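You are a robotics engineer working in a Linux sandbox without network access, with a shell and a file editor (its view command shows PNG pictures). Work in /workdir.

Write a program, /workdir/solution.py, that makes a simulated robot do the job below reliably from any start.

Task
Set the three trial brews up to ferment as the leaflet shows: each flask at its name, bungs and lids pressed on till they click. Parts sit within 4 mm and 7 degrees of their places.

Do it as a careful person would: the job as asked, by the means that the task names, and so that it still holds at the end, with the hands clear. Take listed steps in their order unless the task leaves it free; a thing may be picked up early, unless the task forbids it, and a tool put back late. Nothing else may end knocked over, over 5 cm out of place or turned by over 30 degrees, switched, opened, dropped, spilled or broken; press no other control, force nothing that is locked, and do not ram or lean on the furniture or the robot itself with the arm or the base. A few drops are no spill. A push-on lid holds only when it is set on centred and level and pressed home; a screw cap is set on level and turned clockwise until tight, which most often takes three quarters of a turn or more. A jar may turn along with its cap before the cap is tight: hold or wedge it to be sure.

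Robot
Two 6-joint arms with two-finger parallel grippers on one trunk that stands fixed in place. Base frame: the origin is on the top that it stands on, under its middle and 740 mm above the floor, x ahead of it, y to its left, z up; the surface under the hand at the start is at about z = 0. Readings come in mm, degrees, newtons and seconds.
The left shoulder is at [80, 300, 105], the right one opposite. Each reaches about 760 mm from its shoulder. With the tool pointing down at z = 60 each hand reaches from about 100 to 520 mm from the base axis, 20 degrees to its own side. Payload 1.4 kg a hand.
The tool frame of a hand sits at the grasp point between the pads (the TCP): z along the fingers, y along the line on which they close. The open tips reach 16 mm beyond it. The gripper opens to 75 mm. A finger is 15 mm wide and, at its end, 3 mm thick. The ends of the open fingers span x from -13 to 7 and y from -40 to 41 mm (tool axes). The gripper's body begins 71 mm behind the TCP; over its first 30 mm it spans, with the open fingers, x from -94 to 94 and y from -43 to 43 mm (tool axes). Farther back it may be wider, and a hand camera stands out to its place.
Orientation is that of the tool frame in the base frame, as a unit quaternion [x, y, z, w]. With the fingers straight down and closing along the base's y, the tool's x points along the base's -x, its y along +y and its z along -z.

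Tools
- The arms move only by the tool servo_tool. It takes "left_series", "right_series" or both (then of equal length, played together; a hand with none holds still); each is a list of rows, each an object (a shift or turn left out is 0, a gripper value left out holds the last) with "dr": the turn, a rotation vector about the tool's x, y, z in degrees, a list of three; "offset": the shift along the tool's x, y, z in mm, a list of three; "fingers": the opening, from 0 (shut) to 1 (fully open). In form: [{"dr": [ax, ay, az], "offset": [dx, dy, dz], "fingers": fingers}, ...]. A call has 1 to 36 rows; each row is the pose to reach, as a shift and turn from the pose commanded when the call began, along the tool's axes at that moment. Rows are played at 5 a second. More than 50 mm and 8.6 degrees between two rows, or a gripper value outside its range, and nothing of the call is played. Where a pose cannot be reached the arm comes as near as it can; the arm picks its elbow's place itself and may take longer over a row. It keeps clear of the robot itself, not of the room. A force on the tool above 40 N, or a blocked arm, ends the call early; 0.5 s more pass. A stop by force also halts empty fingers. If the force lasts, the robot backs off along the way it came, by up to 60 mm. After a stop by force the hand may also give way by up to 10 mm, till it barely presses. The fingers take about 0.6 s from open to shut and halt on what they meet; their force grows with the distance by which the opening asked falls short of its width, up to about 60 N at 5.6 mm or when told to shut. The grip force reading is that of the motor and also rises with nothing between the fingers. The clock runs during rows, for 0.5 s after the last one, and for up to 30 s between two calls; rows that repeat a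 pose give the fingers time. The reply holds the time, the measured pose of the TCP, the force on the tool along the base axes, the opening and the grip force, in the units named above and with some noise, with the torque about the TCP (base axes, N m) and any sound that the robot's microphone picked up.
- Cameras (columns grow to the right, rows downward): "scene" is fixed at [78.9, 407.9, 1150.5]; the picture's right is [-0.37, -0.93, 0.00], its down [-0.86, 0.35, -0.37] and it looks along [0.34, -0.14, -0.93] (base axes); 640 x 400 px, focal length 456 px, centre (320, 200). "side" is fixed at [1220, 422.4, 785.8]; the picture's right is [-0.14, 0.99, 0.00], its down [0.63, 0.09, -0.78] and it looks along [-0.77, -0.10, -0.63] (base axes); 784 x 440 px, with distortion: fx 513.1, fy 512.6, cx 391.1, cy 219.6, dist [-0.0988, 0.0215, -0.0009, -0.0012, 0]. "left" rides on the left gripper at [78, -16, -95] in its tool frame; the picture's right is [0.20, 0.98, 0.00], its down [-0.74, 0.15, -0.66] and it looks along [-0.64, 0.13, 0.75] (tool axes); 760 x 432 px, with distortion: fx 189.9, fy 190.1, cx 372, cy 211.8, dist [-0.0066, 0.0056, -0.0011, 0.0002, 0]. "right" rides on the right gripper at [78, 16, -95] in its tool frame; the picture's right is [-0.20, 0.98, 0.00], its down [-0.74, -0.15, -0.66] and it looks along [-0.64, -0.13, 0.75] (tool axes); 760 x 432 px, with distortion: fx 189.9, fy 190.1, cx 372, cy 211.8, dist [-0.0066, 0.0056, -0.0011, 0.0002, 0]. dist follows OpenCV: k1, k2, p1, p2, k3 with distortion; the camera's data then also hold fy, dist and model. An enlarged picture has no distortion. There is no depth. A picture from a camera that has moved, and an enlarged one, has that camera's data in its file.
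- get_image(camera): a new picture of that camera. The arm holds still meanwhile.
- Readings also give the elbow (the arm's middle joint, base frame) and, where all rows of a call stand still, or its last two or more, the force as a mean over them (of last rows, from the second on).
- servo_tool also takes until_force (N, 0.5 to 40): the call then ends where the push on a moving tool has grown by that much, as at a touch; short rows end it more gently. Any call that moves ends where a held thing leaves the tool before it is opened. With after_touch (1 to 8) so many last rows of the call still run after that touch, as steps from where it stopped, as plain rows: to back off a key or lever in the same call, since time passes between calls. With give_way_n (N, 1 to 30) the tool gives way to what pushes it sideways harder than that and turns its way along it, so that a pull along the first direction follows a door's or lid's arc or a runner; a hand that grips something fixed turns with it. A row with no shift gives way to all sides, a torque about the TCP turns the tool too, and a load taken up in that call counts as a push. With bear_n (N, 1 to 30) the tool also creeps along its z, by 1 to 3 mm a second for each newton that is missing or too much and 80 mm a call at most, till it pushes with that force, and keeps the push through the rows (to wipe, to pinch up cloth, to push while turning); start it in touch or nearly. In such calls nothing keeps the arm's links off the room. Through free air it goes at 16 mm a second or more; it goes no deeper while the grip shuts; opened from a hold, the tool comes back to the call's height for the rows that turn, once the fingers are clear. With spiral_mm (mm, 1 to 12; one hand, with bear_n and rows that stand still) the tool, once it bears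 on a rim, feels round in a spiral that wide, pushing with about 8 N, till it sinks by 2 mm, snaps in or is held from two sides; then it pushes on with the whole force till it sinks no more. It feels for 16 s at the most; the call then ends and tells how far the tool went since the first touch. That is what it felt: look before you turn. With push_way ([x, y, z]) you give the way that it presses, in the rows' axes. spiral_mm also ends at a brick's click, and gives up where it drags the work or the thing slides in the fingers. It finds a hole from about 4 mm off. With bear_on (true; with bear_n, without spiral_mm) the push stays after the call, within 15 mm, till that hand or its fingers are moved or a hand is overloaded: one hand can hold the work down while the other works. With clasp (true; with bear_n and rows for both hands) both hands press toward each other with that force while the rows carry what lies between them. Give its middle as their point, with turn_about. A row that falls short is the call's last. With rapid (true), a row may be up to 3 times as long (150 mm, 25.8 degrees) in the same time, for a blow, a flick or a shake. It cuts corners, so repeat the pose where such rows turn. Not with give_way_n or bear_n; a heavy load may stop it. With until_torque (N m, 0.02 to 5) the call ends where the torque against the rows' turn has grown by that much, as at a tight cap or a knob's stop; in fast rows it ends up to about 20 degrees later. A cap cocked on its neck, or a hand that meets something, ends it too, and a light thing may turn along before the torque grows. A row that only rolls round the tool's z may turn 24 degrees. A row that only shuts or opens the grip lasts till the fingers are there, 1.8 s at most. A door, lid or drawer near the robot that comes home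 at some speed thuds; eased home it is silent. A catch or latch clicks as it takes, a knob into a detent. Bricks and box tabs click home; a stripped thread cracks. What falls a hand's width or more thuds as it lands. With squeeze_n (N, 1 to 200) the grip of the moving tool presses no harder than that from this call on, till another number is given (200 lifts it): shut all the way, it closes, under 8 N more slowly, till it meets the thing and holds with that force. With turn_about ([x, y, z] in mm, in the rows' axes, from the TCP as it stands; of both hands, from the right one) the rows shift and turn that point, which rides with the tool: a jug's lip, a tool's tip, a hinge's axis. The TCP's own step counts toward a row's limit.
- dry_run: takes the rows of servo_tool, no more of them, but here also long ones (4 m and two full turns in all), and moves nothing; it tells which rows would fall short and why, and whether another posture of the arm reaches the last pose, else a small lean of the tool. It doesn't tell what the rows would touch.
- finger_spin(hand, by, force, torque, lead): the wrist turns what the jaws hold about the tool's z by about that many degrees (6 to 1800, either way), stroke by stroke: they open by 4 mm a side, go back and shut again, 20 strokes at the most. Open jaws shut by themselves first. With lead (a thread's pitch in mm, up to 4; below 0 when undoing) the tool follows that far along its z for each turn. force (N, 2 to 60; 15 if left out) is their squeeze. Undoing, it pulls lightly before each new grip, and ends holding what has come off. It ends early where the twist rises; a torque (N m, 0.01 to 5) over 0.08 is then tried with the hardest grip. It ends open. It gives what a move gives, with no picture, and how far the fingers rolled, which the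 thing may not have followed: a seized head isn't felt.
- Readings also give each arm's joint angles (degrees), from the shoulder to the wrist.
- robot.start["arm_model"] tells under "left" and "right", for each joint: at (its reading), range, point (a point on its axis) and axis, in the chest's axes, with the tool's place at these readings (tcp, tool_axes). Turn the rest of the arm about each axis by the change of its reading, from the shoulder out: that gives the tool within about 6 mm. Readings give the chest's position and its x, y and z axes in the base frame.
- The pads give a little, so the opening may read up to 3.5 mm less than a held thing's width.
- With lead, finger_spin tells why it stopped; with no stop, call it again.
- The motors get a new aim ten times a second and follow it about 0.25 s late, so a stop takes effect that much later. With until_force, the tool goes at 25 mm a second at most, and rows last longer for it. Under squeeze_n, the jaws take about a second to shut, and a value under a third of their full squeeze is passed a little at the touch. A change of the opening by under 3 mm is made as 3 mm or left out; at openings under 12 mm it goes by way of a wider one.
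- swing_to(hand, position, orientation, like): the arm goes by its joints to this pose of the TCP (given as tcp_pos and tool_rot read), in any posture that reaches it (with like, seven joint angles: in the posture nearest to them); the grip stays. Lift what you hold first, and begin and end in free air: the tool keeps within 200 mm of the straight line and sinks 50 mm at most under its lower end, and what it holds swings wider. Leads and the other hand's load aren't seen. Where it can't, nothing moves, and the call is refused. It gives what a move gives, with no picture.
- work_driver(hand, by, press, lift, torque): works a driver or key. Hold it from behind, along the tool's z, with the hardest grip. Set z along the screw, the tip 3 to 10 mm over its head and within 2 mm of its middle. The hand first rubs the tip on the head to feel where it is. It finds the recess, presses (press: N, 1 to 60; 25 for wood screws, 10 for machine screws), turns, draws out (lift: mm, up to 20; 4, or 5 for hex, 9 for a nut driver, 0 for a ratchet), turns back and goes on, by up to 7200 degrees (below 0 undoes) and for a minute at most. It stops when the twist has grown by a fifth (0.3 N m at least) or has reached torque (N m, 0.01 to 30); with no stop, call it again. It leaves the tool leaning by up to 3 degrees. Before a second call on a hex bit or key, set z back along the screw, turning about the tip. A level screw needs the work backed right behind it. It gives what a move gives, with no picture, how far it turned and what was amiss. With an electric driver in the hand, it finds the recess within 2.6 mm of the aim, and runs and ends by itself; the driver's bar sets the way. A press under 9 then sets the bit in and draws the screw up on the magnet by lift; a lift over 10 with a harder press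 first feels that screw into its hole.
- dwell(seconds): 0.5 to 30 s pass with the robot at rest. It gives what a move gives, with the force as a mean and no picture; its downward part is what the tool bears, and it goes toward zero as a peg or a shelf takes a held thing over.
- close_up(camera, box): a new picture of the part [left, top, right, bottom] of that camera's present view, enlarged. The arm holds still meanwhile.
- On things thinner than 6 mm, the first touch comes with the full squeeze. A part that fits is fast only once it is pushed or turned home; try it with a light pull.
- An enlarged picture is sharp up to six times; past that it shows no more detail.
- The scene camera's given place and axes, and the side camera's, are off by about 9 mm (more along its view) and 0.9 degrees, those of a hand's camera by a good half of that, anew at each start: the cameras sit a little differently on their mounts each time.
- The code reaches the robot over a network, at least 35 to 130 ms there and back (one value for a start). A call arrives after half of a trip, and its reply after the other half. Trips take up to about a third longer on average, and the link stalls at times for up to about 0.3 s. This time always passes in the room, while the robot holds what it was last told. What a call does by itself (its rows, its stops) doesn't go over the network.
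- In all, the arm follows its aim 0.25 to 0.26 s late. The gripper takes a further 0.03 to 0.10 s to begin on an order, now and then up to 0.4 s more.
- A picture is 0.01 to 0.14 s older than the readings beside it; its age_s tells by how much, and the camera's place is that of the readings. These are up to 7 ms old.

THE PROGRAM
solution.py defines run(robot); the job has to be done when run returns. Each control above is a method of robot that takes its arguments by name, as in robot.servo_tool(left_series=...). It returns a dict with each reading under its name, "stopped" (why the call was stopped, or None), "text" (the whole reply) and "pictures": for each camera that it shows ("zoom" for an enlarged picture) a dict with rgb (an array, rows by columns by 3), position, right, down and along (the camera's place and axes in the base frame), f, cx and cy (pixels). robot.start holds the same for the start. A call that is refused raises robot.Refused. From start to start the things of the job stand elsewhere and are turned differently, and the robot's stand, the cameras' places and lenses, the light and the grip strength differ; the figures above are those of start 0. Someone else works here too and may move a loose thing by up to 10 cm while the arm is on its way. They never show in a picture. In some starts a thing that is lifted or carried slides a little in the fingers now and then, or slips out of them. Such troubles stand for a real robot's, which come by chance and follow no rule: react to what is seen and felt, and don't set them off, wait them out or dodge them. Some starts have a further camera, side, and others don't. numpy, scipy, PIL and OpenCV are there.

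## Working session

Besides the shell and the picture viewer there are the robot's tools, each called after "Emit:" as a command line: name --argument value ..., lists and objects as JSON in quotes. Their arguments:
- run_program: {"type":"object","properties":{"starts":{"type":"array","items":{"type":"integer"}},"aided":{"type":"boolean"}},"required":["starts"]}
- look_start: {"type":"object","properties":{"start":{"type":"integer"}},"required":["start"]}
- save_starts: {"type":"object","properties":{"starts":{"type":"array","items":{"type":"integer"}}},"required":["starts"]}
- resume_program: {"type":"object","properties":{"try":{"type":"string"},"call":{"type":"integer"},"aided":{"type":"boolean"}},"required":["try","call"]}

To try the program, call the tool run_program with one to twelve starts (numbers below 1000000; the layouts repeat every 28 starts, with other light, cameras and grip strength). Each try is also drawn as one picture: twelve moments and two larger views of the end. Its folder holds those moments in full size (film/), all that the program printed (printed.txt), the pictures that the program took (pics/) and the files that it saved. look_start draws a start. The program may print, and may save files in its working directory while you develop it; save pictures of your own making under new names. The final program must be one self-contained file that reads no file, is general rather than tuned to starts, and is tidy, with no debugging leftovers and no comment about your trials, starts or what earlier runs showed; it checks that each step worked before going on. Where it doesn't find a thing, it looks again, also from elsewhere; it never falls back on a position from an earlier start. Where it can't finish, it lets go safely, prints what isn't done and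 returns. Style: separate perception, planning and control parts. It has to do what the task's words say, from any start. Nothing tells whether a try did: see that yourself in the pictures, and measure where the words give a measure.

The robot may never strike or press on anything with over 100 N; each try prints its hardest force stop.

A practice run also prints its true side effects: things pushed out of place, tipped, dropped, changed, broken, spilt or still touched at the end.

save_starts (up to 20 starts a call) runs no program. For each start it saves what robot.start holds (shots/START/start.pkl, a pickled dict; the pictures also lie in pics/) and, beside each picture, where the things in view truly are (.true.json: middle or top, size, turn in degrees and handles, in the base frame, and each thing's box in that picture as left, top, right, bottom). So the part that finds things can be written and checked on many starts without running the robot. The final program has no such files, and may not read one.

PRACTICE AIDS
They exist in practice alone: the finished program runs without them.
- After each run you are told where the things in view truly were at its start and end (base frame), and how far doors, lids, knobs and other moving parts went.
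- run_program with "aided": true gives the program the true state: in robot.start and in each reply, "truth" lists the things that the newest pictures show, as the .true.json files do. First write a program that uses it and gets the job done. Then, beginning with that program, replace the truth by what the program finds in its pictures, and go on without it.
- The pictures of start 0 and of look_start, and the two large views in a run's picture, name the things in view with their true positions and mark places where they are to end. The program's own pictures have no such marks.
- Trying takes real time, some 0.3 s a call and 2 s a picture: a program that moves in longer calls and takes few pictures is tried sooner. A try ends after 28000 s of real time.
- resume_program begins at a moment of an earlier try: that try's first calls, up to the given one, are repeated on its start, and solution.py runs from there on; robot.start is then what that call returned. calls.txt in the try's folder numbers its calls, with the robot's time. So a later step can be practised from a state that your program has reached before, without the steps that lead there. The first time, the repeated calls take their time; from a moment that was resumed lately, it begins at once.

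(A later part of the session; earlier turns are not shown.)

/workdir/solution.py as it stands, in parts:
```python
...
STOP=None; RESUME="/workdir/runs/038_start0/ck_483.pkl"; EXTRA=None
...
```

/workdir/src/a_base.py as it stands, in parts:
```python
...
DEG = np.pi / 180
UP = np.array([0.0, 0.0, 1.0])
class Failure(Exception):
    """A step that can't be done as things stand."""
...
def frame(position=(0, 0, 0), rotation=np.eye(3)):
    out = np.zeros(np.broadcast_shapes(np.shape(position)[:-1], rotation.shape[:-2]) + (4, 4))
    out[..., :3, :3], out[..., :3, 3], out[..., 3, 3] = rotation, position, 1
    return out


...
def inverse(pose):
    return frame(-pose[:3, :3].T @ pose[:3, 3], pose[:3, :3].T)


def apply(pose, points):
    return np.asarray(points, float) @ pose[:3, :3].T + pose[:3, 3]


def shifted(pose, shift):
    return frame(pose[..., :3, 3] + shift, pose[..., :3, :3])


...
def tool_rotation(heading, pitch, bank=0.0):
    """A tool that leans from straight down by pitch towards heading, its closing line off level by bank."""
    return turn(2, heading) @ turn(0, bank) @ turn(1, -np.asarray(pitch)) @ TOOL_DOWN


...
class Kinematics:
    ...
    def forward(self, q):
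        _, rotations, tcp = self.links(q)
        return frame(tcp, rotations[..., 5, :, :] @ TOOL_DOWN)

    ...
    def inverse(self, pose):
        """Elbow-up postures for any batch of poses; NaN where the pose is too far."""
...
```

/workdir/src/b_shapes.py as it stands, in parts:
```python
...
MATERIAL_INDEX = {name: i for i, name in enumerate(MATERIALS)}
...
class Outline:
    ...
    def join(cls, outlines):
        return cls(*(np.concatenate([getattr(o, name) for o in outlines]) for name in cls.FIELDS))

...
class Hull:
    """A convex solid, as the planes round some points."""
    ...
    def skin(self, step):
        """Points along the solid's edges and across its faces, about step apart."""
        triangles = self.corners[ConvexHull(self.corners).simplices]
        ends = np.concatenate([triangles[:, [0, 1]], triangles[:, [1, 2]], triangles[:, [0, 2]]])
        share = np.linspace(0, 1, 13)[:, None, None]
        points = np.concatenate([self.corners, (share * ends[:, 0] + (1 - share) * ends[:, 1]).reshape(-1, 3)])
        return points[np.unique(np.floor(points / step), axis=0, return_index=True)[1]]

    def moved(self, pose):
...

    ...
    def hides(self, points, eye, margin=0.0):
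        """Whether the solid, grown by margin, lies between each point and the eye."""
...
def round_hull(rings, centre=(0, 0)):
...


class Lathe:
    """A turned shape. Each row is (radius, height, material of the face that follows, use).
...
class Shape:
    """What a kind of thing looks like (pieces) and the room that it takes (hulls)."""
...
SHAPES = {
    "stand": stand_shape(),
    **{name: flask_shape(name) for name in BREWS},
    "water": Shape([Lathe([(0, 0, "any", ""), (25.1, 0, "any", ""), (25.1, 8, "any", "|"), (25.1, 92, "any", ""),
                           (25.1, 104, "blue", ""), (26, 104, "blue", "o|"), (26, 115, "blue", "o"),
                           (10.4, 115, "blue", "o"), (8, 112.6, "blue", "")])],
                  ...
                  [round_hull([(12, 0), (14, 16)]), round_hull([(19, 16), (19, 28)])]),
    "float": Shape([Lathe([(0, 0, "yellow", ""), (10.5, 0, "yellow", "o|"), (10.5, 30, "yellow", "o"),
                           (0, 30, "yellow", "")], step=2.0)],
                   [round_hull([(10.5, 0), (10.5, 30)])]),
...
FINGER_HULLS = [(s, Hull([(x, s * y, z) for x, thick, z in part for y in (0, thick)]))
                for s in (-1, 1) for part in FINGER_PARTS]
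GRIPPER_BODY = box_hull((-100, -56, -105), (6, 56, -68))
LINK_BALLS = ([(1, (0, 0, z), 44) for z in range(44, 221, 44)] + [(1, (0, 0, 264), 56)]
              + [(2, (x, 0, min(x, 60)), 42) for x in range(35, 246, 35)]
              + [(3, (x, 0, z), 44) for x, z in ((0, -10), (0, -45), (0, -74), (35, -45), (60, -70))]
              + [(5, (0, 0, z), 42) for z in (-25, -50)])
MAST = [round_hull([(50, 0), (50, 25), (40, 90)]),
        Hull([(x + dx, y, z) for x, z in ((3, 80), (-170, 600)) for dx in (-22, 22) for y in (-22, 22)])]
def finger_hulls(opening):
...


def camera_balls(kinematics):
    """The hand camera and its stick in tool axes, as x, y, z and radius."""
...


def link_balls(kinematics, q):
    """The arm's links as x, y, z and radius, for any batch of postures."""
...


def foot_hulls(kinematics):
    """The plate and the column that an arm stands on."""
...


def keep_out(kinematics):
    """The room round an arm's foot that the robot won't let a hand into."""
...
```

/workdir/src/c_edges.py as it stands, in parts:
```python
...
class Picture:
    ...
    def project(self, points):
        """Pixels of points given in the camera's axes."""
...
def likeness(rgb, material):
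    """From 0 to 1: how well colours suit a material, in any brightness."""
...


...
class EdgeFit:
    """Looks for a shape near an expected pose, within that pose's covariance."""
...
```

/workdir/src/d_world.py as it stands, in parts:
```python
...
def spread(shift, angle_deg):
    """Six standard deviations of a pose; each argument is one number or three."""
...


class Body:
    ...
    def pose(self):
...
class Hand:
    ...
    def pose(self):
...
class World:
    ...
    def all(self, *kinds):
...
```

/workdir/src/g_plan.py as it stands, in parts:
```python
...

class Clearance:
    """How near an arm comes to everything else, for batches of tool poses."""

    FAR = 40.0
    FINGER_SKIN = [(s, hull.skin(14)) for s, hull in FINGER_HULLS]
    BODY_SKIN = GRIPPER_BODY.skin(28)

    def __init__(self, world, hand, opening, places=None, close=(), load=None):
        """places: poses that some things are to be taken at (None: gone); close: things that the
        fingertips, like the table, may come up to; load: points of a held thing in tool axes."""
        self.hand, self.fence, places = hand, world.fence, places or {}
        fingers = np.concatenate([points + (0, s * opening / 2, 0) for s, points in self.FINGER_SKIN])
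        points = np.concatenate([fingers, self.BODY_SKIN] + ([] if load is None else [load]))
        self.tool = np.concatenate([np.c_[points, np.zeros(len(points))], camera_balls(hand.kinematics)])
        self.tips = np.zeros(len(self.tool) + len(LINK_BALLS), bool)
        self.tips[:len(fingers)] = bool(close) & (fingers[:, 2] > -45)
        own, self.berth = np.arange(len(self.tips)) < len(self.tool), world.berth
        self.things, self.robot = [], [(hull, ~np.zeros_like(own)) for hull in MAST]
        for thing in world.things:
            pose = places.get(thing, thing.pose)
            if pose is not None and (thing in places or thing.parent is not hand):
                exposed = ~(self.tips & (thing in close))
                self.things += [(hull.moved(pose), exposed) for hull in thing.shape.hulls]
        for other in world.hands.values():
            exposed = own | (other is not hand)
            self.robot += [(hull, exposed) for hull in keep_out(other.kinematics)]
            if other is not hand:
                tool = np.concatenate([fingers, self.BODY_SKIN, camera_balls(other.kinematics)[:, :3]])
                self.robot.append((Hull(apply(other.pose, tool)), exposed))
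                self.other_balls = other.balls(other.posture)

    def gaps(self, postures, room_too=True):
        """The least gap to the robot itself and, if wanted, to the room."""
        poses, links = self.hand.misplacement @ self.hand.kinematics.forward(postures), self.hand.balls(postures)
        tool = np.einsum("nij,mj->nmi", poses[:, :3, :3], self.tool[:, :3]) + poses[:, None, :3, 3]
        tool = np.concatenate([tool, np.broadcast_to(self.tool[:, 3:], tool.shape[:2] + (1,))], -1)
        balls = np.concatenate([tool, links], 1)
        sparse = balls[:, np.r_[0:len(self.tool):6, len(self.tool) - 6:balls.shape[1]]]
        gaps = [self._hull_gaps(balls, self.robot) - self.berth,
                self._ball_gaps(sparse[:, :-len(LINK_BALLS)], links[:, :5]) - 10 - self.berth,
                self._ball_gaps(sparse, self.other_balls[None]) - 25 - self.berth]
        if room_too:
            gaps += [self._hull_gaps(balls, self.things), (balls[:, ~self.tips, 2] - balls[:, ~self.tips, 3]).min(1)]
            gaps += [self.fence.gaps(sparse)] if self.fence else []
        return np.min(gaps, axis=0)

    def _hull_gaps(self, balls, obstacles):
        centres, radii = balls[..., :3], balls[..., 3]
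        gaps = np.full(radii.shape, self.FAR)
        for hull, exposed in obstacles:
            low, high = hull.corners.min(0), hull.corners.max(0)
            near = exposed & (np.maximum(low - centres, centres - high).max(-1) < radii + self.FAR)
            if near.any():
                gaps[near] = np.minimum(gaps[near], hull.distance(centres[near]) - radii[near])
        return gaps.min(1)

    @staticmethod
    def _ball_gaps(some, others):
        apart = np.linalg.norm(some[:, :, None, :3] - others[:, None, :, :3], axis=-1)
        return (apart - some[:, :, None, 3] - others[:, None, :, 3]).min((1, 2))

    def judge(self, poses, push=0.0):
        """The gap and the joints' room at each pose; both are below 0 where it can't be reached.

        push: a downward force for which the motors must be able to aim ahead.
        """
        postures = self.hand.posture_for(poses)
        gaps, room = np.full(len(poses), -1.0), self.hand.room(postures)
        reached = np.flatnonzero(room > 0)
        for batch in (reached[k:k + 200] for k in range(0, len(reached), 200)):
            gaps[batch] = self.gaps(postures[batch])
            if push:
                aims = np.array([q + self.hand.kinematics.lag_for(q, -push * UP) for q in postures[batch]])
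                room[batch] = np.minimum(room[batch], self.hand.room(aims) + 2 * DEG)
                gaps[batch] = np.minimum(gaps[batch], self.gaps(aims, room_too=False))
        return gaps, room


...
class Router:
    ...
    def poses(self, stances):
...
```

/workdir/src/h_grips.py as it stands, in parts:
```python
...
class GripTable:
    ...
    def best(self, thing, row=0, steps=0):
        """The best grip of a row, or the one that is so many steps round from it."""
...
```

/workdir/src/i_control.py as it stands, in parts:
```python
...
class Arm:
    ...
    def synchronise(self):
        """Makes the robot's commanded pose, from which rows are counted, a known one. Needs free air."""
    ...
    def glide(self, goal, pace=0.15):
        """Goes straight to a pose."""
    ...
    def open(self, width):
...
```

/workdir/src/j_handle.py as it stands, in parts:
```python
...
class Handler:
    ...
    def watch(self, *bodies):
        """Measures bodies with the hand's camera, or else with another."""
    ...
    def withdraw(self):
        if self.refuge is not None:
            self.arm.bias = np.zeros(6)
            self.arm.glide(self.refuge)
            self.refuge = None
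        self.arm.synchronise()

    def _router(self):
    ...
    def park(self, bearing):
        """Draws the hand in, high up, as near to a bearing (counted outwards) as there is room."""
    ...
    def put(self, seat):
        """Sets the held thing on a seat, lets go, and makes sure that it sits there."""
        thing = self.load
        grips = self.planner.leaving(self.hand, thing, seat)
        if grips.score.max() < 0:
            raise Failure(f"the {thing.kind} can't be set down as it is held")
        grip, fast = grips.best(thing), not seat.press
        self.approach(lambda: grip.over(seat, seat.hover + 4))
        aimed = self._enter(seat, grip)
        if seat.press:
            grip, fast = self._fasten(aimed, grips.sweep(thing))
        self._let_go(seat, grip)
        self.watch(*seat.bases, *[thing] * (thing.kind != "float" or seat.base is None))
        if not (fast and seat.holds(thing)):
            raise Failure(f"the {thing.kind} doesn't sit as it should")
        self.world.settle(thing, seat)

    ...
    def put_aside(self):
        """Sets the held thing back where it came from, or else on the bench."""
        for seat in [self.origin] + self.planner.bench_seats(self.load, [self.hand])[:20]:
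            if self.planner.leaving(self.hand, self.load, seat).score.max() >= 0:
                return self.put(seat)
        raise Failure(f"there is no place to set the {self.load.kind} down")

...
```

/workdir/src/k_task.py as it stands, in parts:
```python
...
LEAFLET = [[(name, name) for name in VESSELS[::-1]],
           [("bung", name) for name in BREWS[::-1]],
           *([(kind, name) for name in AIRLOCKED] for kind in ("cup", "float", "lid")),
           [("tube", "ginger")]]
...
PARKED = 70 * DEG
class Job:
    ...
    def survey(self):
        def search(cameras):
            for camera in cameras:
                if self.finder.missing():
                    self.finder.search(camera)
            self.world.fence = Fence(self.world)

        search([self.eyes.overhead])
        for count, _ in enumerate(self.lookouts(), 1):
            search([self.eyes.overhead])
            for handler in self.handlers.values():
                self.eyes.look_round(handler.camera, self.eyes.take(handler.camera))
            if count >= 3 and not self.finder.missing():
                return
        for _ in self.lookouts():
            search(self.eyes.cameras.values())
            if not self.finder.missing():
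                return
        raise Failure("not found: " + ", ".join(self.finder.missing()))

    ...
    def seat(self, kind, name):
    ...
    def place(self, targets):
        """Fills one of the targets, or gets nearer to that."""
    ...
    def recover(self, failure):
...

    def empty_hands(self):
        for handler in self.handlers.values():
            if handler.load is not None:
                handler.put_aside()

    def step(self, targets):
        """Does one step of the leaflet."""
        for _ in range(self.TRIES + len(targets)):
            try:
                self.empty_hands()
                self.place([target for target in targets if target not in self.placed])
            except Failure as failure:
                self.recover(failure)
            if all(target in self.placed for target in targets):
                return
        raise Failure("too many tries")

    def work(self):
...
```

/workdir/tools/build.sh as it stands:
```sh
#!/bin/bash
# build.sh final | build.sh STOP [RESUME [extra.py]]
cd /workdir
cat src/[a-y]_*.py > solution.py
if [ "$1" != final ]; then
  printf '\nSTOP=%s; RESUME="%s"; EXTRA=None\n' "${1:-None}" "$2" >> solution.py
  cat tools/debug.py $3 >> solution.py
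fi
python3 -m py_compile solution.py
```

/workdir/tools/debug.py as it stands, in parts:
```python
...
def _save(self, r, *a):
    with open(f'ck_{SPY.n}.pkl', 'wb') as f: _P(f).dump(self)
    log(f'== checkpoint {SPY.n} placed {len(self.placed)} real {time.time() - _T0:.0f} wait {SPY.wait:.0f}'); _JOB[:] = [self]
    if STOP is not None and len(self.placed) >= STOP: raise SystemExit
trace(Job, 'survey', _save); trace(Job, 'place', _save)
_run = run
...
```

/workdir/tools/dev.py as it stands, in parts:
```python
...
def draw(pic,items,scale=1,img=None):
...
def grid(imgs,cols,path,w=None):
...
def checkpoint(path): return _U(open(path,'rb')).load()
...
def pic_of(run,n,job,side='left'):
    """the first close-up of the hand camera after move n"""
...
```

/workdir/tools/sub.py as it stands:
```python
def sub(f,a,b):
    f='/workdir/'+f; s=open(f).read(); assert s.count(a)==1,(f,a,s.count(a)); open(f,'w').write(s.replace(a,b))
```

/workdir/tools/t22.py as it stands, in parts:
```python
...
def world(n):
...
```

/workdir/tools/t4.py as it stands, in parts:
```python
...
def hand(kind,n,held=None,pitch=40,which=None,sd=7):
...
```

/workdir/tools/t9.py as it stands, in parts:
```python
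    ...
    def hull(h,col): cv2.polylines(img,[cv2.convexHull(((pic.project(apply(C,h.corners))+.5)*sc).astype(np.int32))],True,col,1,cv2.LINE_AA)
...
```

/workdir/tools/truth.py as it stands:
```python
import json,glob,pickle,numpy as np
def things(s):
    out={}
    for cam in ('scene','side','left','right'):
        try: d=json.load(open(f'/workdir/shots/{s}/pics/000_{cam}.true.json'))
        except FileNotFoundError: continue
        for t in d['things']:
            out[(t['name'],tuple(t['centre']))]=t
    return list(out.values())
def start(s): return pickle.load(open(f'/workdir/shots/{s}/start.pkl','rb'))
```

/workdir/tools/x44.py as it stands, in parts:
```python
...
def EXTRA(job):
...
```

View /tmp/m.png

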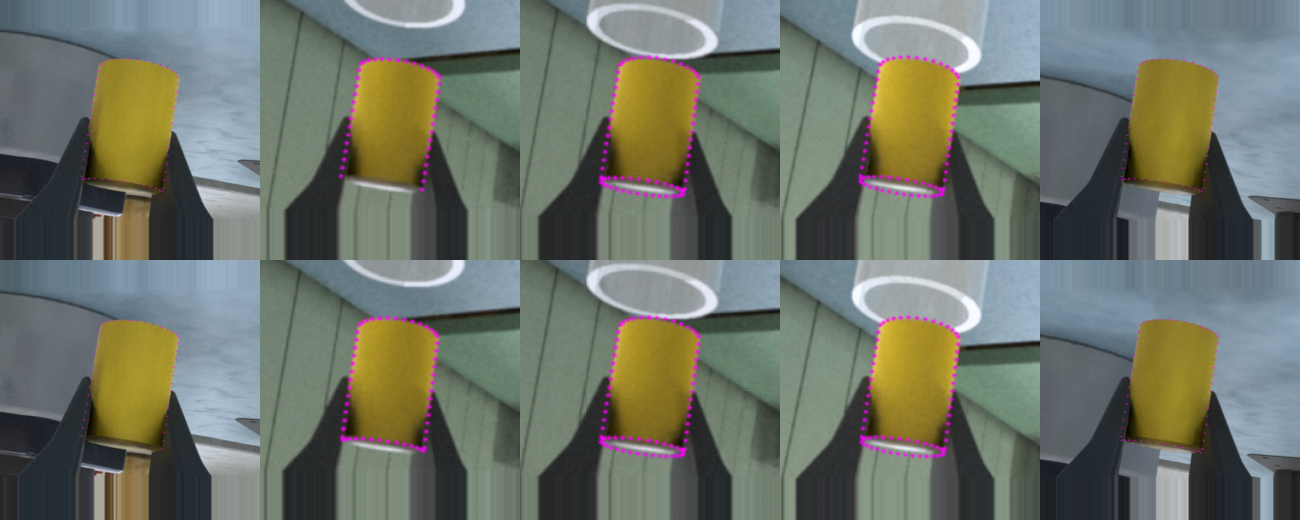

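```bash
cd /workdir; grep -n "float" runs/041_start0/log.txt | cut -c1-140 | head -30
cat > tools/t35.py <<'E'
exec(open('tools/dev.py').read())
job=checkpoint('runs/041_start0/ck_521.pkl'); ims=[]
for n in (527,529,531,533):
    pic,m,f=pic_of('runs/041_start0',n,job); print(n,f,pic.size,pic.focal)
    im=np.clip(pic.rgb,0,255).astype(np.uint8); L=likeness(cv2.GaussianBlur(pic.rgb,(0,0),2),MATERIAL_INDEX['yellow'])>.6
    k,lab,st,ce=cv2.connectedComponentsWithStats(np.uint8(L)); i=1+st[1:,4].argmax(); r=int(max(st[i,2:4])*.8)
    ims.append(cv2.resize(cv2.getRectSubPix(im,(2*r,2*r),tuple(map(float,ce[i]))),(330,330),interpolation=cv2.INTER_CUBIC)[::-1,::-1])
grid(ims,4,'/tmp/m.png')
E
python3 tools/t35.py
```

```text
1:[483 t0] place float:pl float:ci
2: chose ('float', 'plum') 1.12 [246.   30.7]
4: [483 t0] take L float h-53/p40
8:  [490] left float 89/90 at [248.8  32.2  -0.5] tilt 0.2
11:  [493] left float 70/71 at [248.6  32.9  -0.5] tilt 0.3
13:  [495] left float 72/74 at [248.6  33.1  -0.5] tilt 0.4
15:  [497] left float 84/82 at [17.1 -0.7 28.1] tilt 1.6 w 20.1
17:  [499] left float 80/80 at [17.  -0.7 28.1] tilt 1.9 w 20.1
23:  [505] side cup 51/51, float 83/93 off [-3.9  2.2 69.5] tilt [4.4 0.6] w 20.1
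24:  [506] left cup 80/80, float 71/71 off [-3.6  2.5 69.4] tilt [ 3.4 -0. ] w 20.1
26:  [508] left cup 79/79, float 76/73 off [-0.6  3.2 61.3] tilt [-0.1 -0.7] w 20.1
28:  [510] left cup 78/78, float 77/80 off [ 0.5 -1.5 55.5] tilt [ 0.1 -0.2] w 20.1
31:   [512] left cup 78/78, float 69/73 off [ 1.  -0.1 46. ] tilt [ 0.5 -0.4] w 20.1
33:   [514] left cup 81/81, float 66/65 off [-0.4 -0.2 36.9] tilt [ 0.3 -0.7] w 20.1
38:  true [('stand', [441, 209, 12], -139), ('flask', [473, 231, 86], -159), ('k cup', [473, 230, 195], -44), ('float', [471, 229, 203], -96
41: float seen True
43:[521 t624] place float:ci
44: chose ('float', 'cider') 0.71 [88.9 67. ]
46: [521 t624] take L float h-127/p45
50:  [527] left float 87/89 at [87.7 67.3 -0.4] tilt 0.2
53:  [530] left float 76/76 at [89.8 66.1 -0.5] tilt 0.2
55:  [532] left float 81/81 at [15.3 -0.6 25.8] tilt 0.6 w 19.2
57:  [534] left float 76/83 at [15.3 -0.7 25.7] tilt 0.8 w 19.2
63:  [540] side cup 49/50, float 67/75 off [-0.8  2.4 70.5] tilt [-0.5  0.2] w 19.2
64:  [541] left cup 74/74, float 58/80 off [-3.8  2.2 71.1] tilt [ 1.8 -0.6] w 19.2
66:  [543] left cup 76/77, float 59/66 off [ 1.   3.8 59. ] tilt [-3.1 -0.7] w 19.2
68:  [545] left cup 75/75, float 58/59 off [-0.2  2.2 56.4] tilt [ 0.2 -0.1] w 19.2
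70:  [547] left cup 74/74, float 60/60 off [-0.5 -2.3 56.1] tilt [0.1 0.2] w 19.2
72:  true [('flask', [553, 299, 86], -179), ('k cup', [553, 299, 195], -28), ('float', [553, 297, 259], -21), (' bung', [553, 299, 161], -89
76:  true [('flask', [553, 299, 86], -179), ('k cup', [553, 299, 195], -28), ('float', [553, 297, 259], -21), (' bung', [553, 299, 161], -89
527 runs/041_start0/pics/579_zoom.json [760 434] [1135.4 1135.4]
529 runs/041_start0/pics/582_zoom.json [760 434] [1135.4 1135.4]
531 runs/041_start0/pics/584_zoom.json [760 434] [1085.8 1085.8]
533 runs/041_start0/pics/586_zoom.json [760 434] [1135.4 1135.4]
```

View /tmp/m.png

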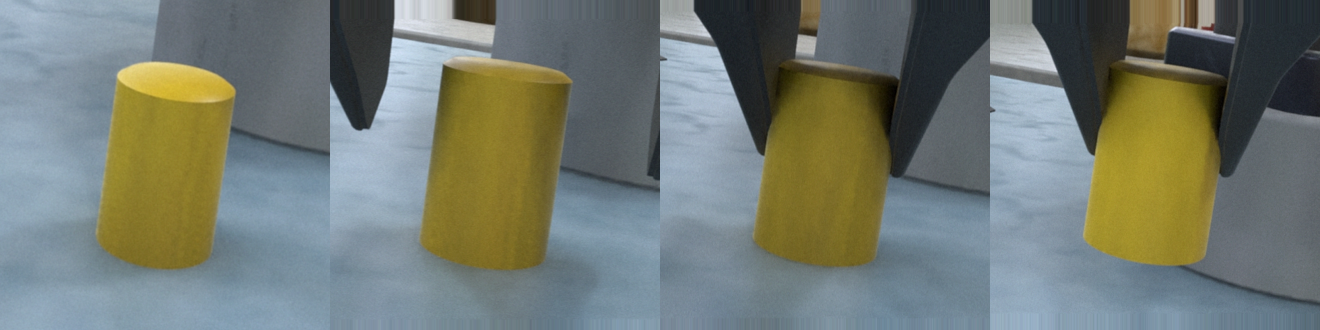

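```bash
cd /workdir; python3 - <<'E'
import sys; sys.path.insert(0,'tools')
from truth import things
print([t for t in things(0) if 'float' in t['name'] or 'lid' in t['name']][:4:2])
E
cat > tools/t35.py <<'E'
exec(open('tools/dev.py').read())
np.set_printoptions(precision=1)
job=checkpoint('runs/041_start0/ck_521.pkl'); cam=job.eyes.cameras['left']; hand=cam.parent
rng=np.random.default_rng(0); ims=[]
hid=lambda p:np.any([h.hides(apply(cam.local,p),cam.local[:3,3],.5) for h in finger_hulls(19.2)],axis=0)
for rim_h in (30,29,28.5,28,27):
  sh=Shape([Lathe([(0,0,'yellow',''),(10.5,0,'yellow','o|'),(10.5,rim_h,'sheen','o'),(5,rim_h+1.5,'sheen',''),(0,rim_h+1.9,'sheen','')],step=2.)],[round_hull([(10.5,0),(10.5,30)])])
  for n in (531,533,538,542,544,555):
    pic,m,f=pic_of('runs/041_start0',n,job)
    R=tool_rotation(0,45*DEG); local=frame((15.3,-.7,25.7),R.T)
    s=EdgeFit(pic,sh,inverse(cam.local)@local,np.diag(spread(3,5)**2),hid,rng).best()
    P=cam.local@s.pose; print(rim_h,n,round(s.quality,2),s.count,P[:3,3],np.degrees(np.arctan2(P[0,2],-P[2,2])).round(1),np.degrees(P[1,2]).round(1), np.sqrt(np.diag(np.linalg.inv(s.information+np.diag(spread(30,50)**-2))))[4]*57//.1/10)
    if rim_h==28.5:
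      im=draw(pic,[(sh,s.pose,(255,0,255))]); c=pic.project(apply(s.pose,(0,0,15))[None])[0].astype(int); r=int(25*pic.focal[0]/np.linalg.norm(s.pose[:3,3]))
      ims.append(cv2.resize(cv2.getRectSubPix(im,(2*r,2*r),(float(c[0]),float(c[1]))),(220,220),interpolation=cv2.INTER_AREA))
grid(ims,6,'/tmp/m.png')
E
python3 tools/t35.py
```

```text
[{'name': 'airlock float', 'centre': [253.0, 36.0, 15.0], 'size': [21.0, 21.0, 30.0], 'yaw': -136.0, 'tilt': 0, 'foot_top_z': [0.0, 30.0], 'box': [670, -39, 793, 19]}, {'name': 'airlock lid', 'centre': [141.0, -39.0, 6.0], 'size': [42.0, 42.0, 12.0], 'yaw': -133.0, 'tilt': 0, 'foot_top_z': [0.0, 12.0]}]
30 531 0.82 36 [15.5 -0.2 25.4] -43.0 -0.5 0.8
30 533 0.81 39 [17.8 -0.6 21.8] -46.9 -0.9 0.8
30 538 0.65 37 [16.7 -0.8 23.7] -44.7 0.9 1.1
30 542 0.72 40 [16.4 -0.6 22.7] -39.2 -0.8 0.9
30 544 0.68 38 [15.9 -0.4 23.8] -40.3 -0.9 1.0
30 555 0.82 38 [17.6 -0.6 22. ] -46.4 -0.6 0.8
29 531 0.85 38 [16.9 -0.3 23.4] -46.1 -1.1 0.7
29 533 0.92 39 [17.  -0.5 22.9] -45.0 -1.1 0.7
29 538 0.76 40 [17.5 -0.6 21.9] -44.1 -0.7 0.9
29 542 0.76 40 [17.5 -0.5 21.8] -43.6 -1.1 0.9
29 544 0.82 40 [17.  -0.5 22. ] -42.4 -1.3 0.9
29 555 0.92 38 [16.9 -0.4 23.1] -45.1 -0.9 0.7
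28.5 531 0.73 40 [17.5 -0.4 22.2] -46.8 -1.3 0.7
28.5 533 0.83 40 [17.7 -0.5 21.9] -46.6 -1.3 0.7
28.5 538 0.76 40 [18.  -0.6 21.1] -45.3 -1.1 0.9
28.5 542 0.73 41 [17.8 -0.3 21.4] -45.3 -2.3 0.9
28.5 544 0.81 40 [17.5 -0.5 21. ] -43.9 -1.4 0.9
28.5 555 0.84 40 [17.6 -0.6 22. ] -46.4 -1.0 0.7
28 531 0.7 38 [16.3 -0.2 24.2] -44.9 -1.1 0.9
28 533 0.66 41 [18.3 -0.6 20.7] -47.7 -1.4 0.7
28 538 0.7 40 [18.4 -0.5 20.9] -48.1 -0.8 0.9
28 542 0.67 44 [18.5 -0.5 20.4] -44.9 -1.6 0.9
28 544 0.72 43 [18.1 -0.5 20.2] -45.4 -1.8 0.8
28 555 0.68 40 [18.3 -0.8 21.1] -48.5 -0.9 0.7
27 531 0.71 39 [16.6 -0.3 23.9] -45.7 -1.0 0.8
27 533 0.76 40 [16.9 -0.4 23.2] -45.1 -0.8 0.8
27 538 0.65 41 [17.7 -0.5 21.5] -44.6 -1.3 1.1
27 542 0.65 42 [17.2 -0.4 22. ] -42.1 -1.3 1.0
27 544 0.68 40 [17.1 -0.3 21.5] -42.8 -1.7 1.1
27 555 0.73 40 [16.9 -0.4 23.2] -45.0 -1.0 0.8
```

```bash
cd /workdir; python3 - <<'E'
exec(open('tools/sub.py').read())
sub('src/b_shapes.py','''(10.5, 30, "yellow", "o"),
                           (0, 30, "yellow", "")]''','''(10.5, 29, "yellow", "o"),
                           (0, 30.2, "yellow", "")]''')
s=open('src/g_plan.py').read()
a=s.index('class Clearance:'); b=s.index('    def _hull_gaps')
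s=s[:a]+'''class Clearance:
    """How near an arm comes to everything else, for batches of tool poses."""

    FAR = 40.0
    FINGER_SKIN = [(s, hull.skin(14)) for s, hull in FINGER_HULLS]
    BODY_SKIN = GRIPPER_BODY.skin(28)

    def __init__(self, world, hand, opening, places=None, close=(), load=None):
        """places: poses that some things are to be taken at (None: gone); close: things that the
        fingertips, like the table, may come up to; load: points of a held thing in tool axes."""
        self.hand, self.fence, self.berth, places = hand, world.fence, world.berth, places or {}
        fingers = np.concatenate([points + (0, s * opening / 2, 0) for s, points in self.FINGER_SKIN])
        points = np.concatenate([fingers, self.BODY_SKIN] + ([] if load is None else [load]))
        self.tool = np.concatenate([np.c_[points, np.zeros(len(points))], camera_balls(hand.kinematics)])
        count = len(self.tool) + len(LINK_BALLS)
        self.sparse = np.r_[0:len(self.tool) - 6:6, len(self.tool) - 6:count]
        self.tips = np.zeros(count, bool)
        self.tips[:len(fingers)] = bool(close) & (fingers[:, 2] > -45)
        whole, tool_only = np.ones(count, bool), np.arange(count) < len(self.tool)
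        self.things, self.guarded = [(hull, whole) for hull in MAST], [(hull, whole) for hull in MAST]
        for thing in world.things:
            pose = places.get(thing, thing.pose)
            if pose is not None and (thing in places or thing.parent is not hand):
                self.things += [(hull.moved(pose), ~(self.tips & (thing in close))) for hull in thing.shape.hulls]
        other = next(other for other in world.hands.values() if other is not hand)
        other_tool = Hull(np.concatenate([fingers, self.BODY_SKIN, camera_balls(other.kinematics)[:, :3]]))
        for owner, exposed in ((hand, tool_only), (other, whole)):
            self.things += [(hull, exposed) for hull in foot_hulls(owner.kinematics)]
            self.guarded += [(hull, exposed) for hull in keep_out(owner.kinematics)]
        self.things.append((other_tool.moved(other.pose), whole))
        self.guarded.append((other_tool.moved(other.kinematics.forward(other.read)), whole))
        self.other_links = link_balls(other.kinematics, other.read)[None]

    def _balls(self, poses, links):
        tool = np.einsum("nij,mj->nmi", poses[:, :3, :3], self.tool[:, :3]) + poses[:, None, :3, 3]
        tool = np.concatenate([tool, np.broadcast_to(self.tool[:, 3:], tool.shape[:2] + (1,))], -1)
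        return np.concatenate([tool, links], 1)

    def true_gaps(self, postures):
        """The least gap to things, bench and fence."""
        balls = self._balls(self.hand.misplacement @ self.hand.kinematics.forward(postures), self.hand.balls(postures))
        gaps = [self._hull_gaps(balls, self.things), (balls[:, ~self.tips, 2] - balls[:, ~self.tips, 3]).min(1)]
        return np.min(gaps + ([self.fence.gaps(balls[:, self.sparse])] if self.fence else []), axis=0)

    def guarded_gaps(self, postures):
        """The least gap to what the robot itself keeps clear of; it goes by its readings."""
        kinematics, readings = self.hand.kinematics, postures - self.hand.errors[0]
        links = link_balls(kinematics, readings)
        balls = self._balls(kinematics.forward(readings), links)
        return np.min([self._hull_gaps(balls, self.guarded),
                       self._ball_gaps(balls[:, self.sparse[:-len(LINK_BALLS)]], links[:, :5]) - 10,
                       self._ball_gaps(balls[:, self.sparse], self.other_links) - 30], axis=0) - self.berth

'''+s[b:]
s=s.replace('''            gaps[batch] = self.gaps(postures[batch])
''','''            gaps[batch] = np.minimum(self.true_gaps(postures[batch]), self.guarded_gaps(postures[batch]))
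''').replace('self.gaps(aims, room_too=False)','self.guarded_gaps(aims)')
open('src/g_plan.py','w').write(s)
E
python3 tools/t34.py; grep -n "lid" runs/041_start0/log.txt | tail -12 | cut -c1-200; tail -32 runs/041_start0/log.txt | cut -c1-150 | head -20; cat tools/t22.py
```

```text
533 86_zoom.json 0.92 38 [17.  -0.4 22.9] -45.13037947420824 -0.9198350559035445 [ 0.2  0.1  0.2  0.2  0.8 49.7]
538 93_zoom.json 0.76 40 [17.5 -0.5 22.1] -44.58825024142023 -0.7616051691404205 [ 0.3  0.1  0.2  0.4  1.  49.7]
542 95_zoom.json 0.76 40 [17.5 -0.5 21.7] -43.053822959553756 -1.1801613211721487 [ 0.3  0.1  0.2  0.3  1.  49.7]
544 97_zoom.json 0.82 40 [16.9 -0.4 22. ] -42.37140436984096 -1.371867395354567 [ 0.3  0.1  0.2  0.3  0.9 49.7]
555 08_zoom.json 0.92 38 [16.9 -0.4 23.1] -45.17946686182074 -0.8607531147346987 [ 0.2  0.1  0.2  0.3  0.8 49.7]
222: [665 t820] take L lid h-138/p45
226:  [670] left lid 76/76 at [ 120.8 -182.7   -0.8] tilt 0.2
227:  [671] glide miss [-1.1  1.6 -1.2] z 28.1
229:  [673] left lid 56/60 at [ 120.7 -182.8   -0.7] tilt 0.2
231:  [675] left lid 56/58 at [ 120.8 -182.9   -0.7] tilt 0.2
233:  [677] left lid 52/49 at [11.3 -1.1 16.6] tilt 0.7 w 40.6
235:  FAIL glide out of reach, approached as far as the arm can: row 1 (row 1: the arm would meet the robot's body; short by 3.0 mm and 0.0 degrees)
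238:  FAIL glide out of reach, approached as far as the arm can: row 2 (row 2: the arm would meet the robot's body; short by 8.0 mm and 1.0 degrees)
241: FAIL glide out of reach, approached as far as the arm can: row 3 (row 3: the arm would meet the robot's body; short by 5.0 mm and 0.0 degrees)
252:    self.arm.glide(self.refuge)
274:    self.arm.glide(self.refuge)
296:    self.arm.glide(self.refuge)
    self.arm.glide(self.refuge)
    self.follow_postures(self._postures(np.array([start @ twist_to_frame(s * twist) for s in shares])), pace)
  File "solution.py", line 2078, in follow_postures
    self._play(self._commands(rows, np.tanh((rows - before) / (0.15 * DEG))))
  File "solution.py", line 2630, in play
    r = _play(self, commands, *a, **k)
  File "solution.py", line 2062, in _play
    raise Stopped(short[0])
<run_path>.Stopped: out of reach, approached as far as the arm can: row 2 (row 2: the arm would meet the robot's body; short by 8.0 mm and 1.0 degrees

During handling of the above exception, another exception occurred:

Traceback (most recent call last):
  File "solution.py", line 2695, in run
    (EXTRA or Job.work)(job)
  File "solution.py", line 2570, in work
    self.step(targets)
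  File "solution.py", line 2559, in step
    self.recover(failure)
  File "solution.py", line 2542, in recover
exec(open('/workdir/tools/dev.py').read())
FOUND=pickle.load(open('out/found.pkl','rb'))
def world(n):
    W=World(); B=true_bodies(n); kinds=[k for k,_ in B]
    if 'holder' not in kinds:
        c=[T for k,T in B if k=='cup']; tb=[T for k,T in B if k=='tube'][0]; c.sort(key=lambda T:-np.linalg.norm(T[:2,3]-tb[:2,3])); d=unit(c[1][:3,3]-c[0][:3,3])
        B.append(('holder',upright((c[1][:3,3]+5*d)*(1,1,0),np.arctan2(d[1],d[0]))))
    if 'leaflet' not in kinds:
        L=[T for k,T in FOUND[n] if k=='leaflet']
        if L: B.append(('leaflet',upright(L[0][:3,3]*(1,1,0),yaw_of(L[0]))))
    for k,T in B: W.things.append(W.add(Body(k,T),spread(1,1)))
    for side,h in W.hands.items(): h.errors[:]=0; h.read=h.command=np.radians([75,-5,-25,-5,0,0])
    W.hands['right'].read=W.hands['right'].command=np.radians([-60 if n!=27 else -170,-5,-25,-5,0,0])
    W.fence=Fence(W)
    return W
def put(W,thing,seat): W.reset(thing,seat.pose if seat.base is None else inverse(seat.base.pose)@seat.pose,seat.base,spread(1,1))
if __name__=='__main__':
  for n in map(int,sys.argv[1:]):
    W=world(n); P=Planner(W); t=time.time(); line=f'{n:2d}'
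    def tag(T):
        h,p,b=np.degrees(tool_angles(T.grip.tool))
        return f"{'R' if T.hand.side=='right' else ''}{T.score*100:.0f}/{p:.0f}"+(f'/h{h:.0f}b{b:.0f}' if T.thing.kind=='tube' else '')
    def do(things,seat):
        global line
        T=P.direct(things,seat); line+=f' {things[0].kind[:2]}:'
        if T is None:
            F=next(filter(None,(P.ferry(th,seat) for th in things)),None)
            if F: line+='F'+tag(F)+'>'; put(W,F.thing,F.seat); T=P.direct([F.thing],seat)
        if T is None: line+='NONE'; th=things[0]
        else: line+=tag(T); th=T.thing
        put(W,th,seat); return th
    free=lambda k:[b for b in W.all(k) if b.parent is None]
    for v in ('water','ginger','plum','cider'): do(W.all(v),well_seat(W.one('stand'),v))
    bu={v:do(free('bung'),bung_seat(W.one(v))) for v in BREWS[::-1]}
    cu={v:do(free('cup'),cup_seat(bu[v])) for v in ('plum','cider')}
    for v in cu: do(free('float'),float_seat(cu[v]))
    for v in cu: do(free('lid'),lid_seat(cu[v]))
    do(W.all('tube'),TubeSeat(bu['ginger'],W.one('water')))
    print(line,round(time.time()-t),flush=True)
```

```bash
cd /workdir; python3 - <<'E'
exec(open('tools/sub.py').read())
sub('src/j_handle.py','''        if self.refuge is not None:
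            self.arm.bias = np.zeros(6)
            self.arm.glide(self.refuge)
            self.refuge = None
        self.arm.synchronise()
''','''        """Goes back to free air: as planned, or else straight up."""
        refuge, self.refuge = self.refuge, None
        if refuge is not None:
            self.arm.bias = np.zeros(6)
            try:
                self.arm.glide(refuge)
            except Failure:
                self.arm.glide(shifted(self.hand.pose, np.linalg.norm((refuge - self.hand.pose)[:3, 3]) * UP))
        self.arm.synchronise()
''')
sub('src/j_handle.py','''        self.watch(*seat.bases, *[thing] * (thing.kind != "float" or seat.base is None))
''','''        hidden = thing.kind == "float" and seat.base is not None
        self.watch(*seat.bases, *([] if hidden else [thing]))
''')
sub('src/k_task.py','''        for _ in range(self.TRIES + len(targets)):
            try:
                self.empty_hands()
                self.place([target for target in targets if target not in self.placed])
            except Failure as failure:
                self.recover(failure)
            if all(target in self.placed for target in targets):
                return
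        raise Failure("too many tries")
''','''        trouble = None
        for _ in range(self.TRIES + len(targets)):
            try:
                if trouble:
                    self.recover(trouble)
                self.empty_hands()
                self.place([target for target in targets if target not in self.placed])
                trouble = None
            except Failure as failure:
                trouble = failure
            if all(target in self.placed for target in targets):
                return
        raise trouble or Failure("too many tries")
''')
sub('src/k_task.py','''        for handler in self.handlers.values():
            handler.park(PARKED)


def run(robot):
    Job(robot).work()
''','''
    def leave(self):
        """Lets go of what is held, and takes the hands clear."""
        for handler in self.handlers.values():
            for action in (handler.notice_drop, handler.put_aside, handler.put_aside, lambda: handler.park(PARKED)):
                with contextlib.suppress(Failure):
                    action()

    def undone(self):
        return [f"{kind} ({name})" for targets in LEAFLET for kind, name in targets if (kind, name) not in self.placed]


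def run(robot):
    job = Job(robot)
    try:
        job.work()
    except Failure as failure:
        print(f"Stopped, because {failure}. Not in place: {', '.join(job.undone())}.")
    finally:
        job.leave()
''')
sub('src/k_task.py','''    def empty_hands(self):
        for handler in self.handlers.values():
            if handler.load is not None:
                handler.put_aside()

''','')
sub('src/k_task.py','''                self.empty_hands()
''','''                for handler in self.handlers.values():
                    handler.put_aside()
''')
sub('src/j_handle.py','''        """Sets the held thing back where it came from, or else on the bench."""
''','''        """Sets a held thing back where it came from, or else on the bench."""
        if self.load is None:
            return None
''')
sub('tools/debug.py','''            (EXTRA or Job.work)(job)
''','''            (EXTRA or Job.work)(job); job.leave()
''')
sub('tools/debug.py','''    if STOP is not None and len(self.placed) >= STOP: raise SystemExit
''','''    if STOP is not None and len(self.placed) >= STOP: Job.leave = lambda s: None; raise SystemExit
''')
E
tools/build.sh None /workdir/runs/041_start0/ck_652.pkl; ls runs/041_start0/*.pkl
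```

```text
runs/041_start0/ck_521.pkl
runs/041_start0/ck_599.pkl
runs/041_start0/ck_652.pkl
runs/041_start0/moves.pkl
```

Emit:
resume_program --try "runs/041_start0" --call 652 --aided true

```text
start 0: the program ran to its end; ended at 924 s after 81 calls; force stops 0; side effects: none; picture: runs/043_start0/film.png
truly, at the start (base frame, mm): flask stand middle [441.0, 209.0, 12.0], turned -139.0 degrees; cider flask middle [576.0, 471.0, 78.0], turned -145.0 degrees; plum wine flask middle [725.0, 341.0, 78.0], turned -140.0 degrees; ginger beer flask middle [659.0, 579.0, 78.0], turned -106.0 degrees; catch jar middle [628.0, 212.0, 58.0], turned -134.0 degrees; airlock cup middle [347.0, -98.0, 52.0], turned -99.0 degrees; airlock float middle [253.0, 36.0, 15.0], turned -136.0 degrees; airlock cup middle [335.0, -167.0, 52.0], turned -99.0 degrees; airlock float middle [94.0, 69.0, 15.0], turned -147.0 degrees; blow-off tube middle [370.0, -247.0, 88.0], turned 173.0 degrees; bored bung middle [391.0, -5.0, 14.0], turned -153.0 degrees; bored bung middle [277.0, -21.0, 14.0], turned -101.0 degrees; bored bung middle [168.0, -124.0, 14.0], turned -133.0 degrees; airlock lid middle [141.0, -39.0, 6.0], turned -133.0 degrees; airlock lid middle [128.0, -183.0, 6.0], turned -140.0 degrees; airlock holder middle [335.0, -172.0, 35.0], turned -99.0 degrees
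truly, at the end (base frame, mm): flask stand middle [441.0, 209.0, 12.0], turned -139.0 degrees; cider flask middle [553.0, 299.0, 86.0], turned -179.0 degrees; plum wine flask middle [473.0, 231.0, 86.0], turned -159.0 degrees; ginger beer flask middle [393.0, 162.0, 86.0], turned -151.0 degrees; catch jar middle [328.0, 103.0, 66.0], turned -170.0 degrees; airlock cup middle [473.0, 231.0, 195.0], turned -44.0 degrees; airlock float middle [471.0, 230.0, 203.0], turned -97.0 degrees; airlock cup middle [553.0, 299.0, 195.0], turned -28.0 degrees; airlock float middle [553.0, 299.0, 203.0], turned -21.0 degrees; blow-off tube middle [370.0, -247.0, 88.0], turned 173.0 degrees; bored bung middle [553.0, 299.0, 161.0], turned -89.0 degrees; bored bung middle [393.0, 162.0, 161.0], turned -61.0 degrees; bored bung middle [473.0, 231.0, 161.0], turned -69.0 degrees; airlock lid middle [473.0, 231.0, 235.0], turned -69.0 degrees; airlock lid middle [147.0, 90.0, 6.0], turned -83.0 degrees; airlock holder middle [334.0, -172.0, 35.0], turned -99.0 degrees
<run_path>.Failure: no arm can bring the lid to its place
placed 12 calls 733 sim 924 real 371 wait 97 ["730 take: the lid isn't where it was", '733 choose: no arm can bring the lid to its place', '733 choose: no arm can bring the lid to its place', '733 choose: no arm can bring the lid to its place', '733 choose: no arm can bring the lid to its place', '733 choose: no arm can bring the lid to its place']
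```

```bash
cd /workdir; cut -c1-130 runs/043_start0/log.txt | grep -v round | head -70
```

```text
[652 t0] place lid:ci
 chose None 0.23 [ 123.1 -183.8]
 [652 t0] park L 1.22
 [653 t814] take R lid h19/p15
  [660] right lid 82/82 at [ 123.8 -183.7   -0.4] tilt 0.1
  [661] glide miss [ 0.6 -2.3  0.6] z 36.2
  [662] come_in miss [ 0.8 -2.2  1. ] z 20.9
  [663] right lid 71/71 at [ 123.8 -183.7   -0.4] tilt 0.1
  [664] come_in miss [-0.1 -0.5  0.4] z 20.3
  [665] right lid 71/71 at [ 123.8 -183.7   -0.4] tilt 0.1
  [666] shut 40.8 33.8
  [667] right lid 69/69 at [ 4.6 -0.5 20.8] tilt 0.1 w 40.8
  [668] glide miss [ 1.7 -0.7 -0.5] z 50.3
  [669] right lid 63/63 at [ 4.6 -0.5 20.8] tilt 0.1 w 40.8
 [669 t834] put R on bench
  leaving 0.9 h61/p15
  [675] side lid 73/78 off [-3.4 -0.8 36.7] tilt [0.9 0.1] w 40.8
  [676] right lid 70/71 off [-3.3 -0.8 36.8] tilt [0.9 0. ] w 40.8
  [677] come_in miss [-1.9 -1.4 -1.3] z 33.5
  [678] right lid 66/66 off [-1.6  1.1 13. ] tilt [ 0.2 -0.1] w 40.8
  [678 t842] _lower R on bench h61/p15
   [679] glide miss [ 0.8 -0.9  1.5] z 28.9
   [680] right lid 66/66 off [ 0.6 -1.4  8.2] tilt [-0.2  0.1] w 40.8
   [681] glide miss [-0.6  0.   1.1] z 22.0
   [682] right lid 58/57 off [0.5 0.5 1.3] tilt [-0.1  0.1] w 40.8
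   [683] bear -2.0 [189.  -45.2  21.7] F [-0.3, -0.1, 0.9]
  [683 t848] _let_go R on bench h61/p15
   [684] bear 0.0 [189.7 -45.7  21.7] F [-0.4, -1.4, -0.9]
   [686] glide miss [-0.6 -0.2 -1. ] z 65.1
  [687] right lid 77/77 off [-0.3 -0.1 -0.1] tilt [-0.1 -0.6]
  true [('k lid', [193, -46, 6], -98)]
== checkpoint 687 placed 12 real 223 wait 42
[687 t854] place lid:ci
 chose None 1.16 [190.  -45.4]
 [687 t854] park L 1.22
 [687 t854] take R lid h60/p30
  [692] right lid 74/75 at [189.9 -45.2  -0.2] tilt 0.4
  [693] glide miss [-1.8 -1.6  0.4] z 33.9
  [694] come_in miss [-0.2 -1.8  0.6] z 20.1
  [695] right lid NO 42/41 at [189.9 -45.2  -0.2] tilt 0.4
  [696] side lid 64/66 at [189.6 -45.8   0.1] tilt 0.2
  [697] shut 41.0 34.1
  [698] right lid 50/47 at [ 5.8 -0.1 18.6] tilt 0.6 w 41.0
  [699] glide miss [-0.1  0.1 -0.2] z 49.6
  [700] right lid 49/49 at [ 5.9 -0.2 18.5] tilt 0.5 w 41.0
 [700 t876] put R on bench
  leaving 0.97 h75/p29
  [706] side lid 71/77 off [-0.8  1.3 32.7] tilt [0.4 0.1] w 41.0
  [707] right lid 49/48 off [-0.7  1.4 32.7] tilt [0.4 0.1] w 41.0
  [708] come_in miss [-1.8 -1.2 -0.2] z 32.6
  [709] right lid NO 45/42 off [-0.9  1.1 14. ] tilt [0.2 0. ] w 41.0
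  [710] side lid 61/65 off [-1.4  1.  13.8] tilt [0.4 0. ] w 41.0
  [710 t884] _lower R on bench h75/p29
   [711] glide miss [0.1 0.  0.2] z 25.9
   [712] right lid NO 46/47 off [ 0.8 -0.5  7.7] tilt [-0.  0.] w 41.0
   [713] glide miss [-0.4 -0.4  1.4] z 20.1
   [714] right lid 44/49 off [ 3.4 -0.2 -1.5] tilt [ 2.9 -0.7] w 41.0
   [715] bear -2.0 [143.   86.2  20. ] F [0.3, 1.2, 2.1]
  [715 t890] _let_go R on bench h75/p29
   [716] bear 0.0 [143.5  86.3  20. ] F [-0.2, -0.4, 0.0]
   [718] glide miss [ 0.6 -2.  -2.5] z 57.8
  [719] right lid 72/72 off [ 1.9  0.1 -0.2] tilt [-0.1 -0.4]
  true [('k lid', [148, 90, 6], -83)]
== checkpoint 719 placed 12 real 270 wait 79
[719 t896] place lid:ci
 chose None 1.12 [145.4  91.9]
 [719 t896] park L 1.22
 [719 t896] take R lid h75/p25
  [724] right lid 74/75 at [145.1  91.6  -0.2] tilt 0.4
  [725] glide miss [-1.8 -2.6 -1.3] z 33.0
```

```bash
cd /workdir; cat > tools/t36.py <<'E'
exec(open('tools/dev.py').read())
np.set_printoptions(precision=1)
job=checkpoint('runs/043_start0/ck_687.pkl'); ims=[]
cam=job.eyes.cameras['right']; rng=np.random.default_rng(0)
for n,p,loc in ((660,0,0),(665,15,(4.6,-.5,20.8)),(669,15,(4.6,-.5,20.8)),(695,30,(5.8,-.1,18.6)),(700,30,(5.8,-.1,18.6)),(709,30,(5.8,-.1,18.6))):
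    pic,m,f=pic_of('runs/043_start0',n,job,'right')
    im=np.clip(pic.rgb,0,255).astype(np.uint8)
    if p:
        hid=lambda q:np.any([h.hides(apply(cam.local,q),cam.local[:3,3],.5) for h in finger_hulls(41 if n in(669,700,709) else 68)],axis=0)
        s=EdgeFit(pic,SHAPES['lid'],inverse(cam.local)@frame(loc,tool_rotation(0,p*DEG).T),np.diag(spread(3,3)**2),hid,rng).best(); print(s.quality,s.count)
        im=draw(pic,[(SHAPES['lid'],s.pose,(255,0,255))])
    L=likeness(cv2.GaussianBlur(pic.rgb,(0,0),2),MATERIAL_INDEX['green'])>.6
    k,lab,st,ce=cv2.connectedComponentsWithStats(np.uint8(L)); i=1+st[1:,4].argmax(); r=int(max(st[i,2:4])*.65)
    ims.append(cv2.resize(cv2.getRectSubPix(im,(2*r,int(1.4*r)),tuple(map(float,ce[i]))),(430,300),interpolation=cv2.INTER_CUBIC)[::-1,::-1])
grid(ims,3,'/tmp/m.png')
E
python3 tools/t36.py
```

```text
0.7114685872386842 77
0.6385048841390577 63
0.4146701217147193 80
0.46996253549685957 61
0.4265710346361016 61
```

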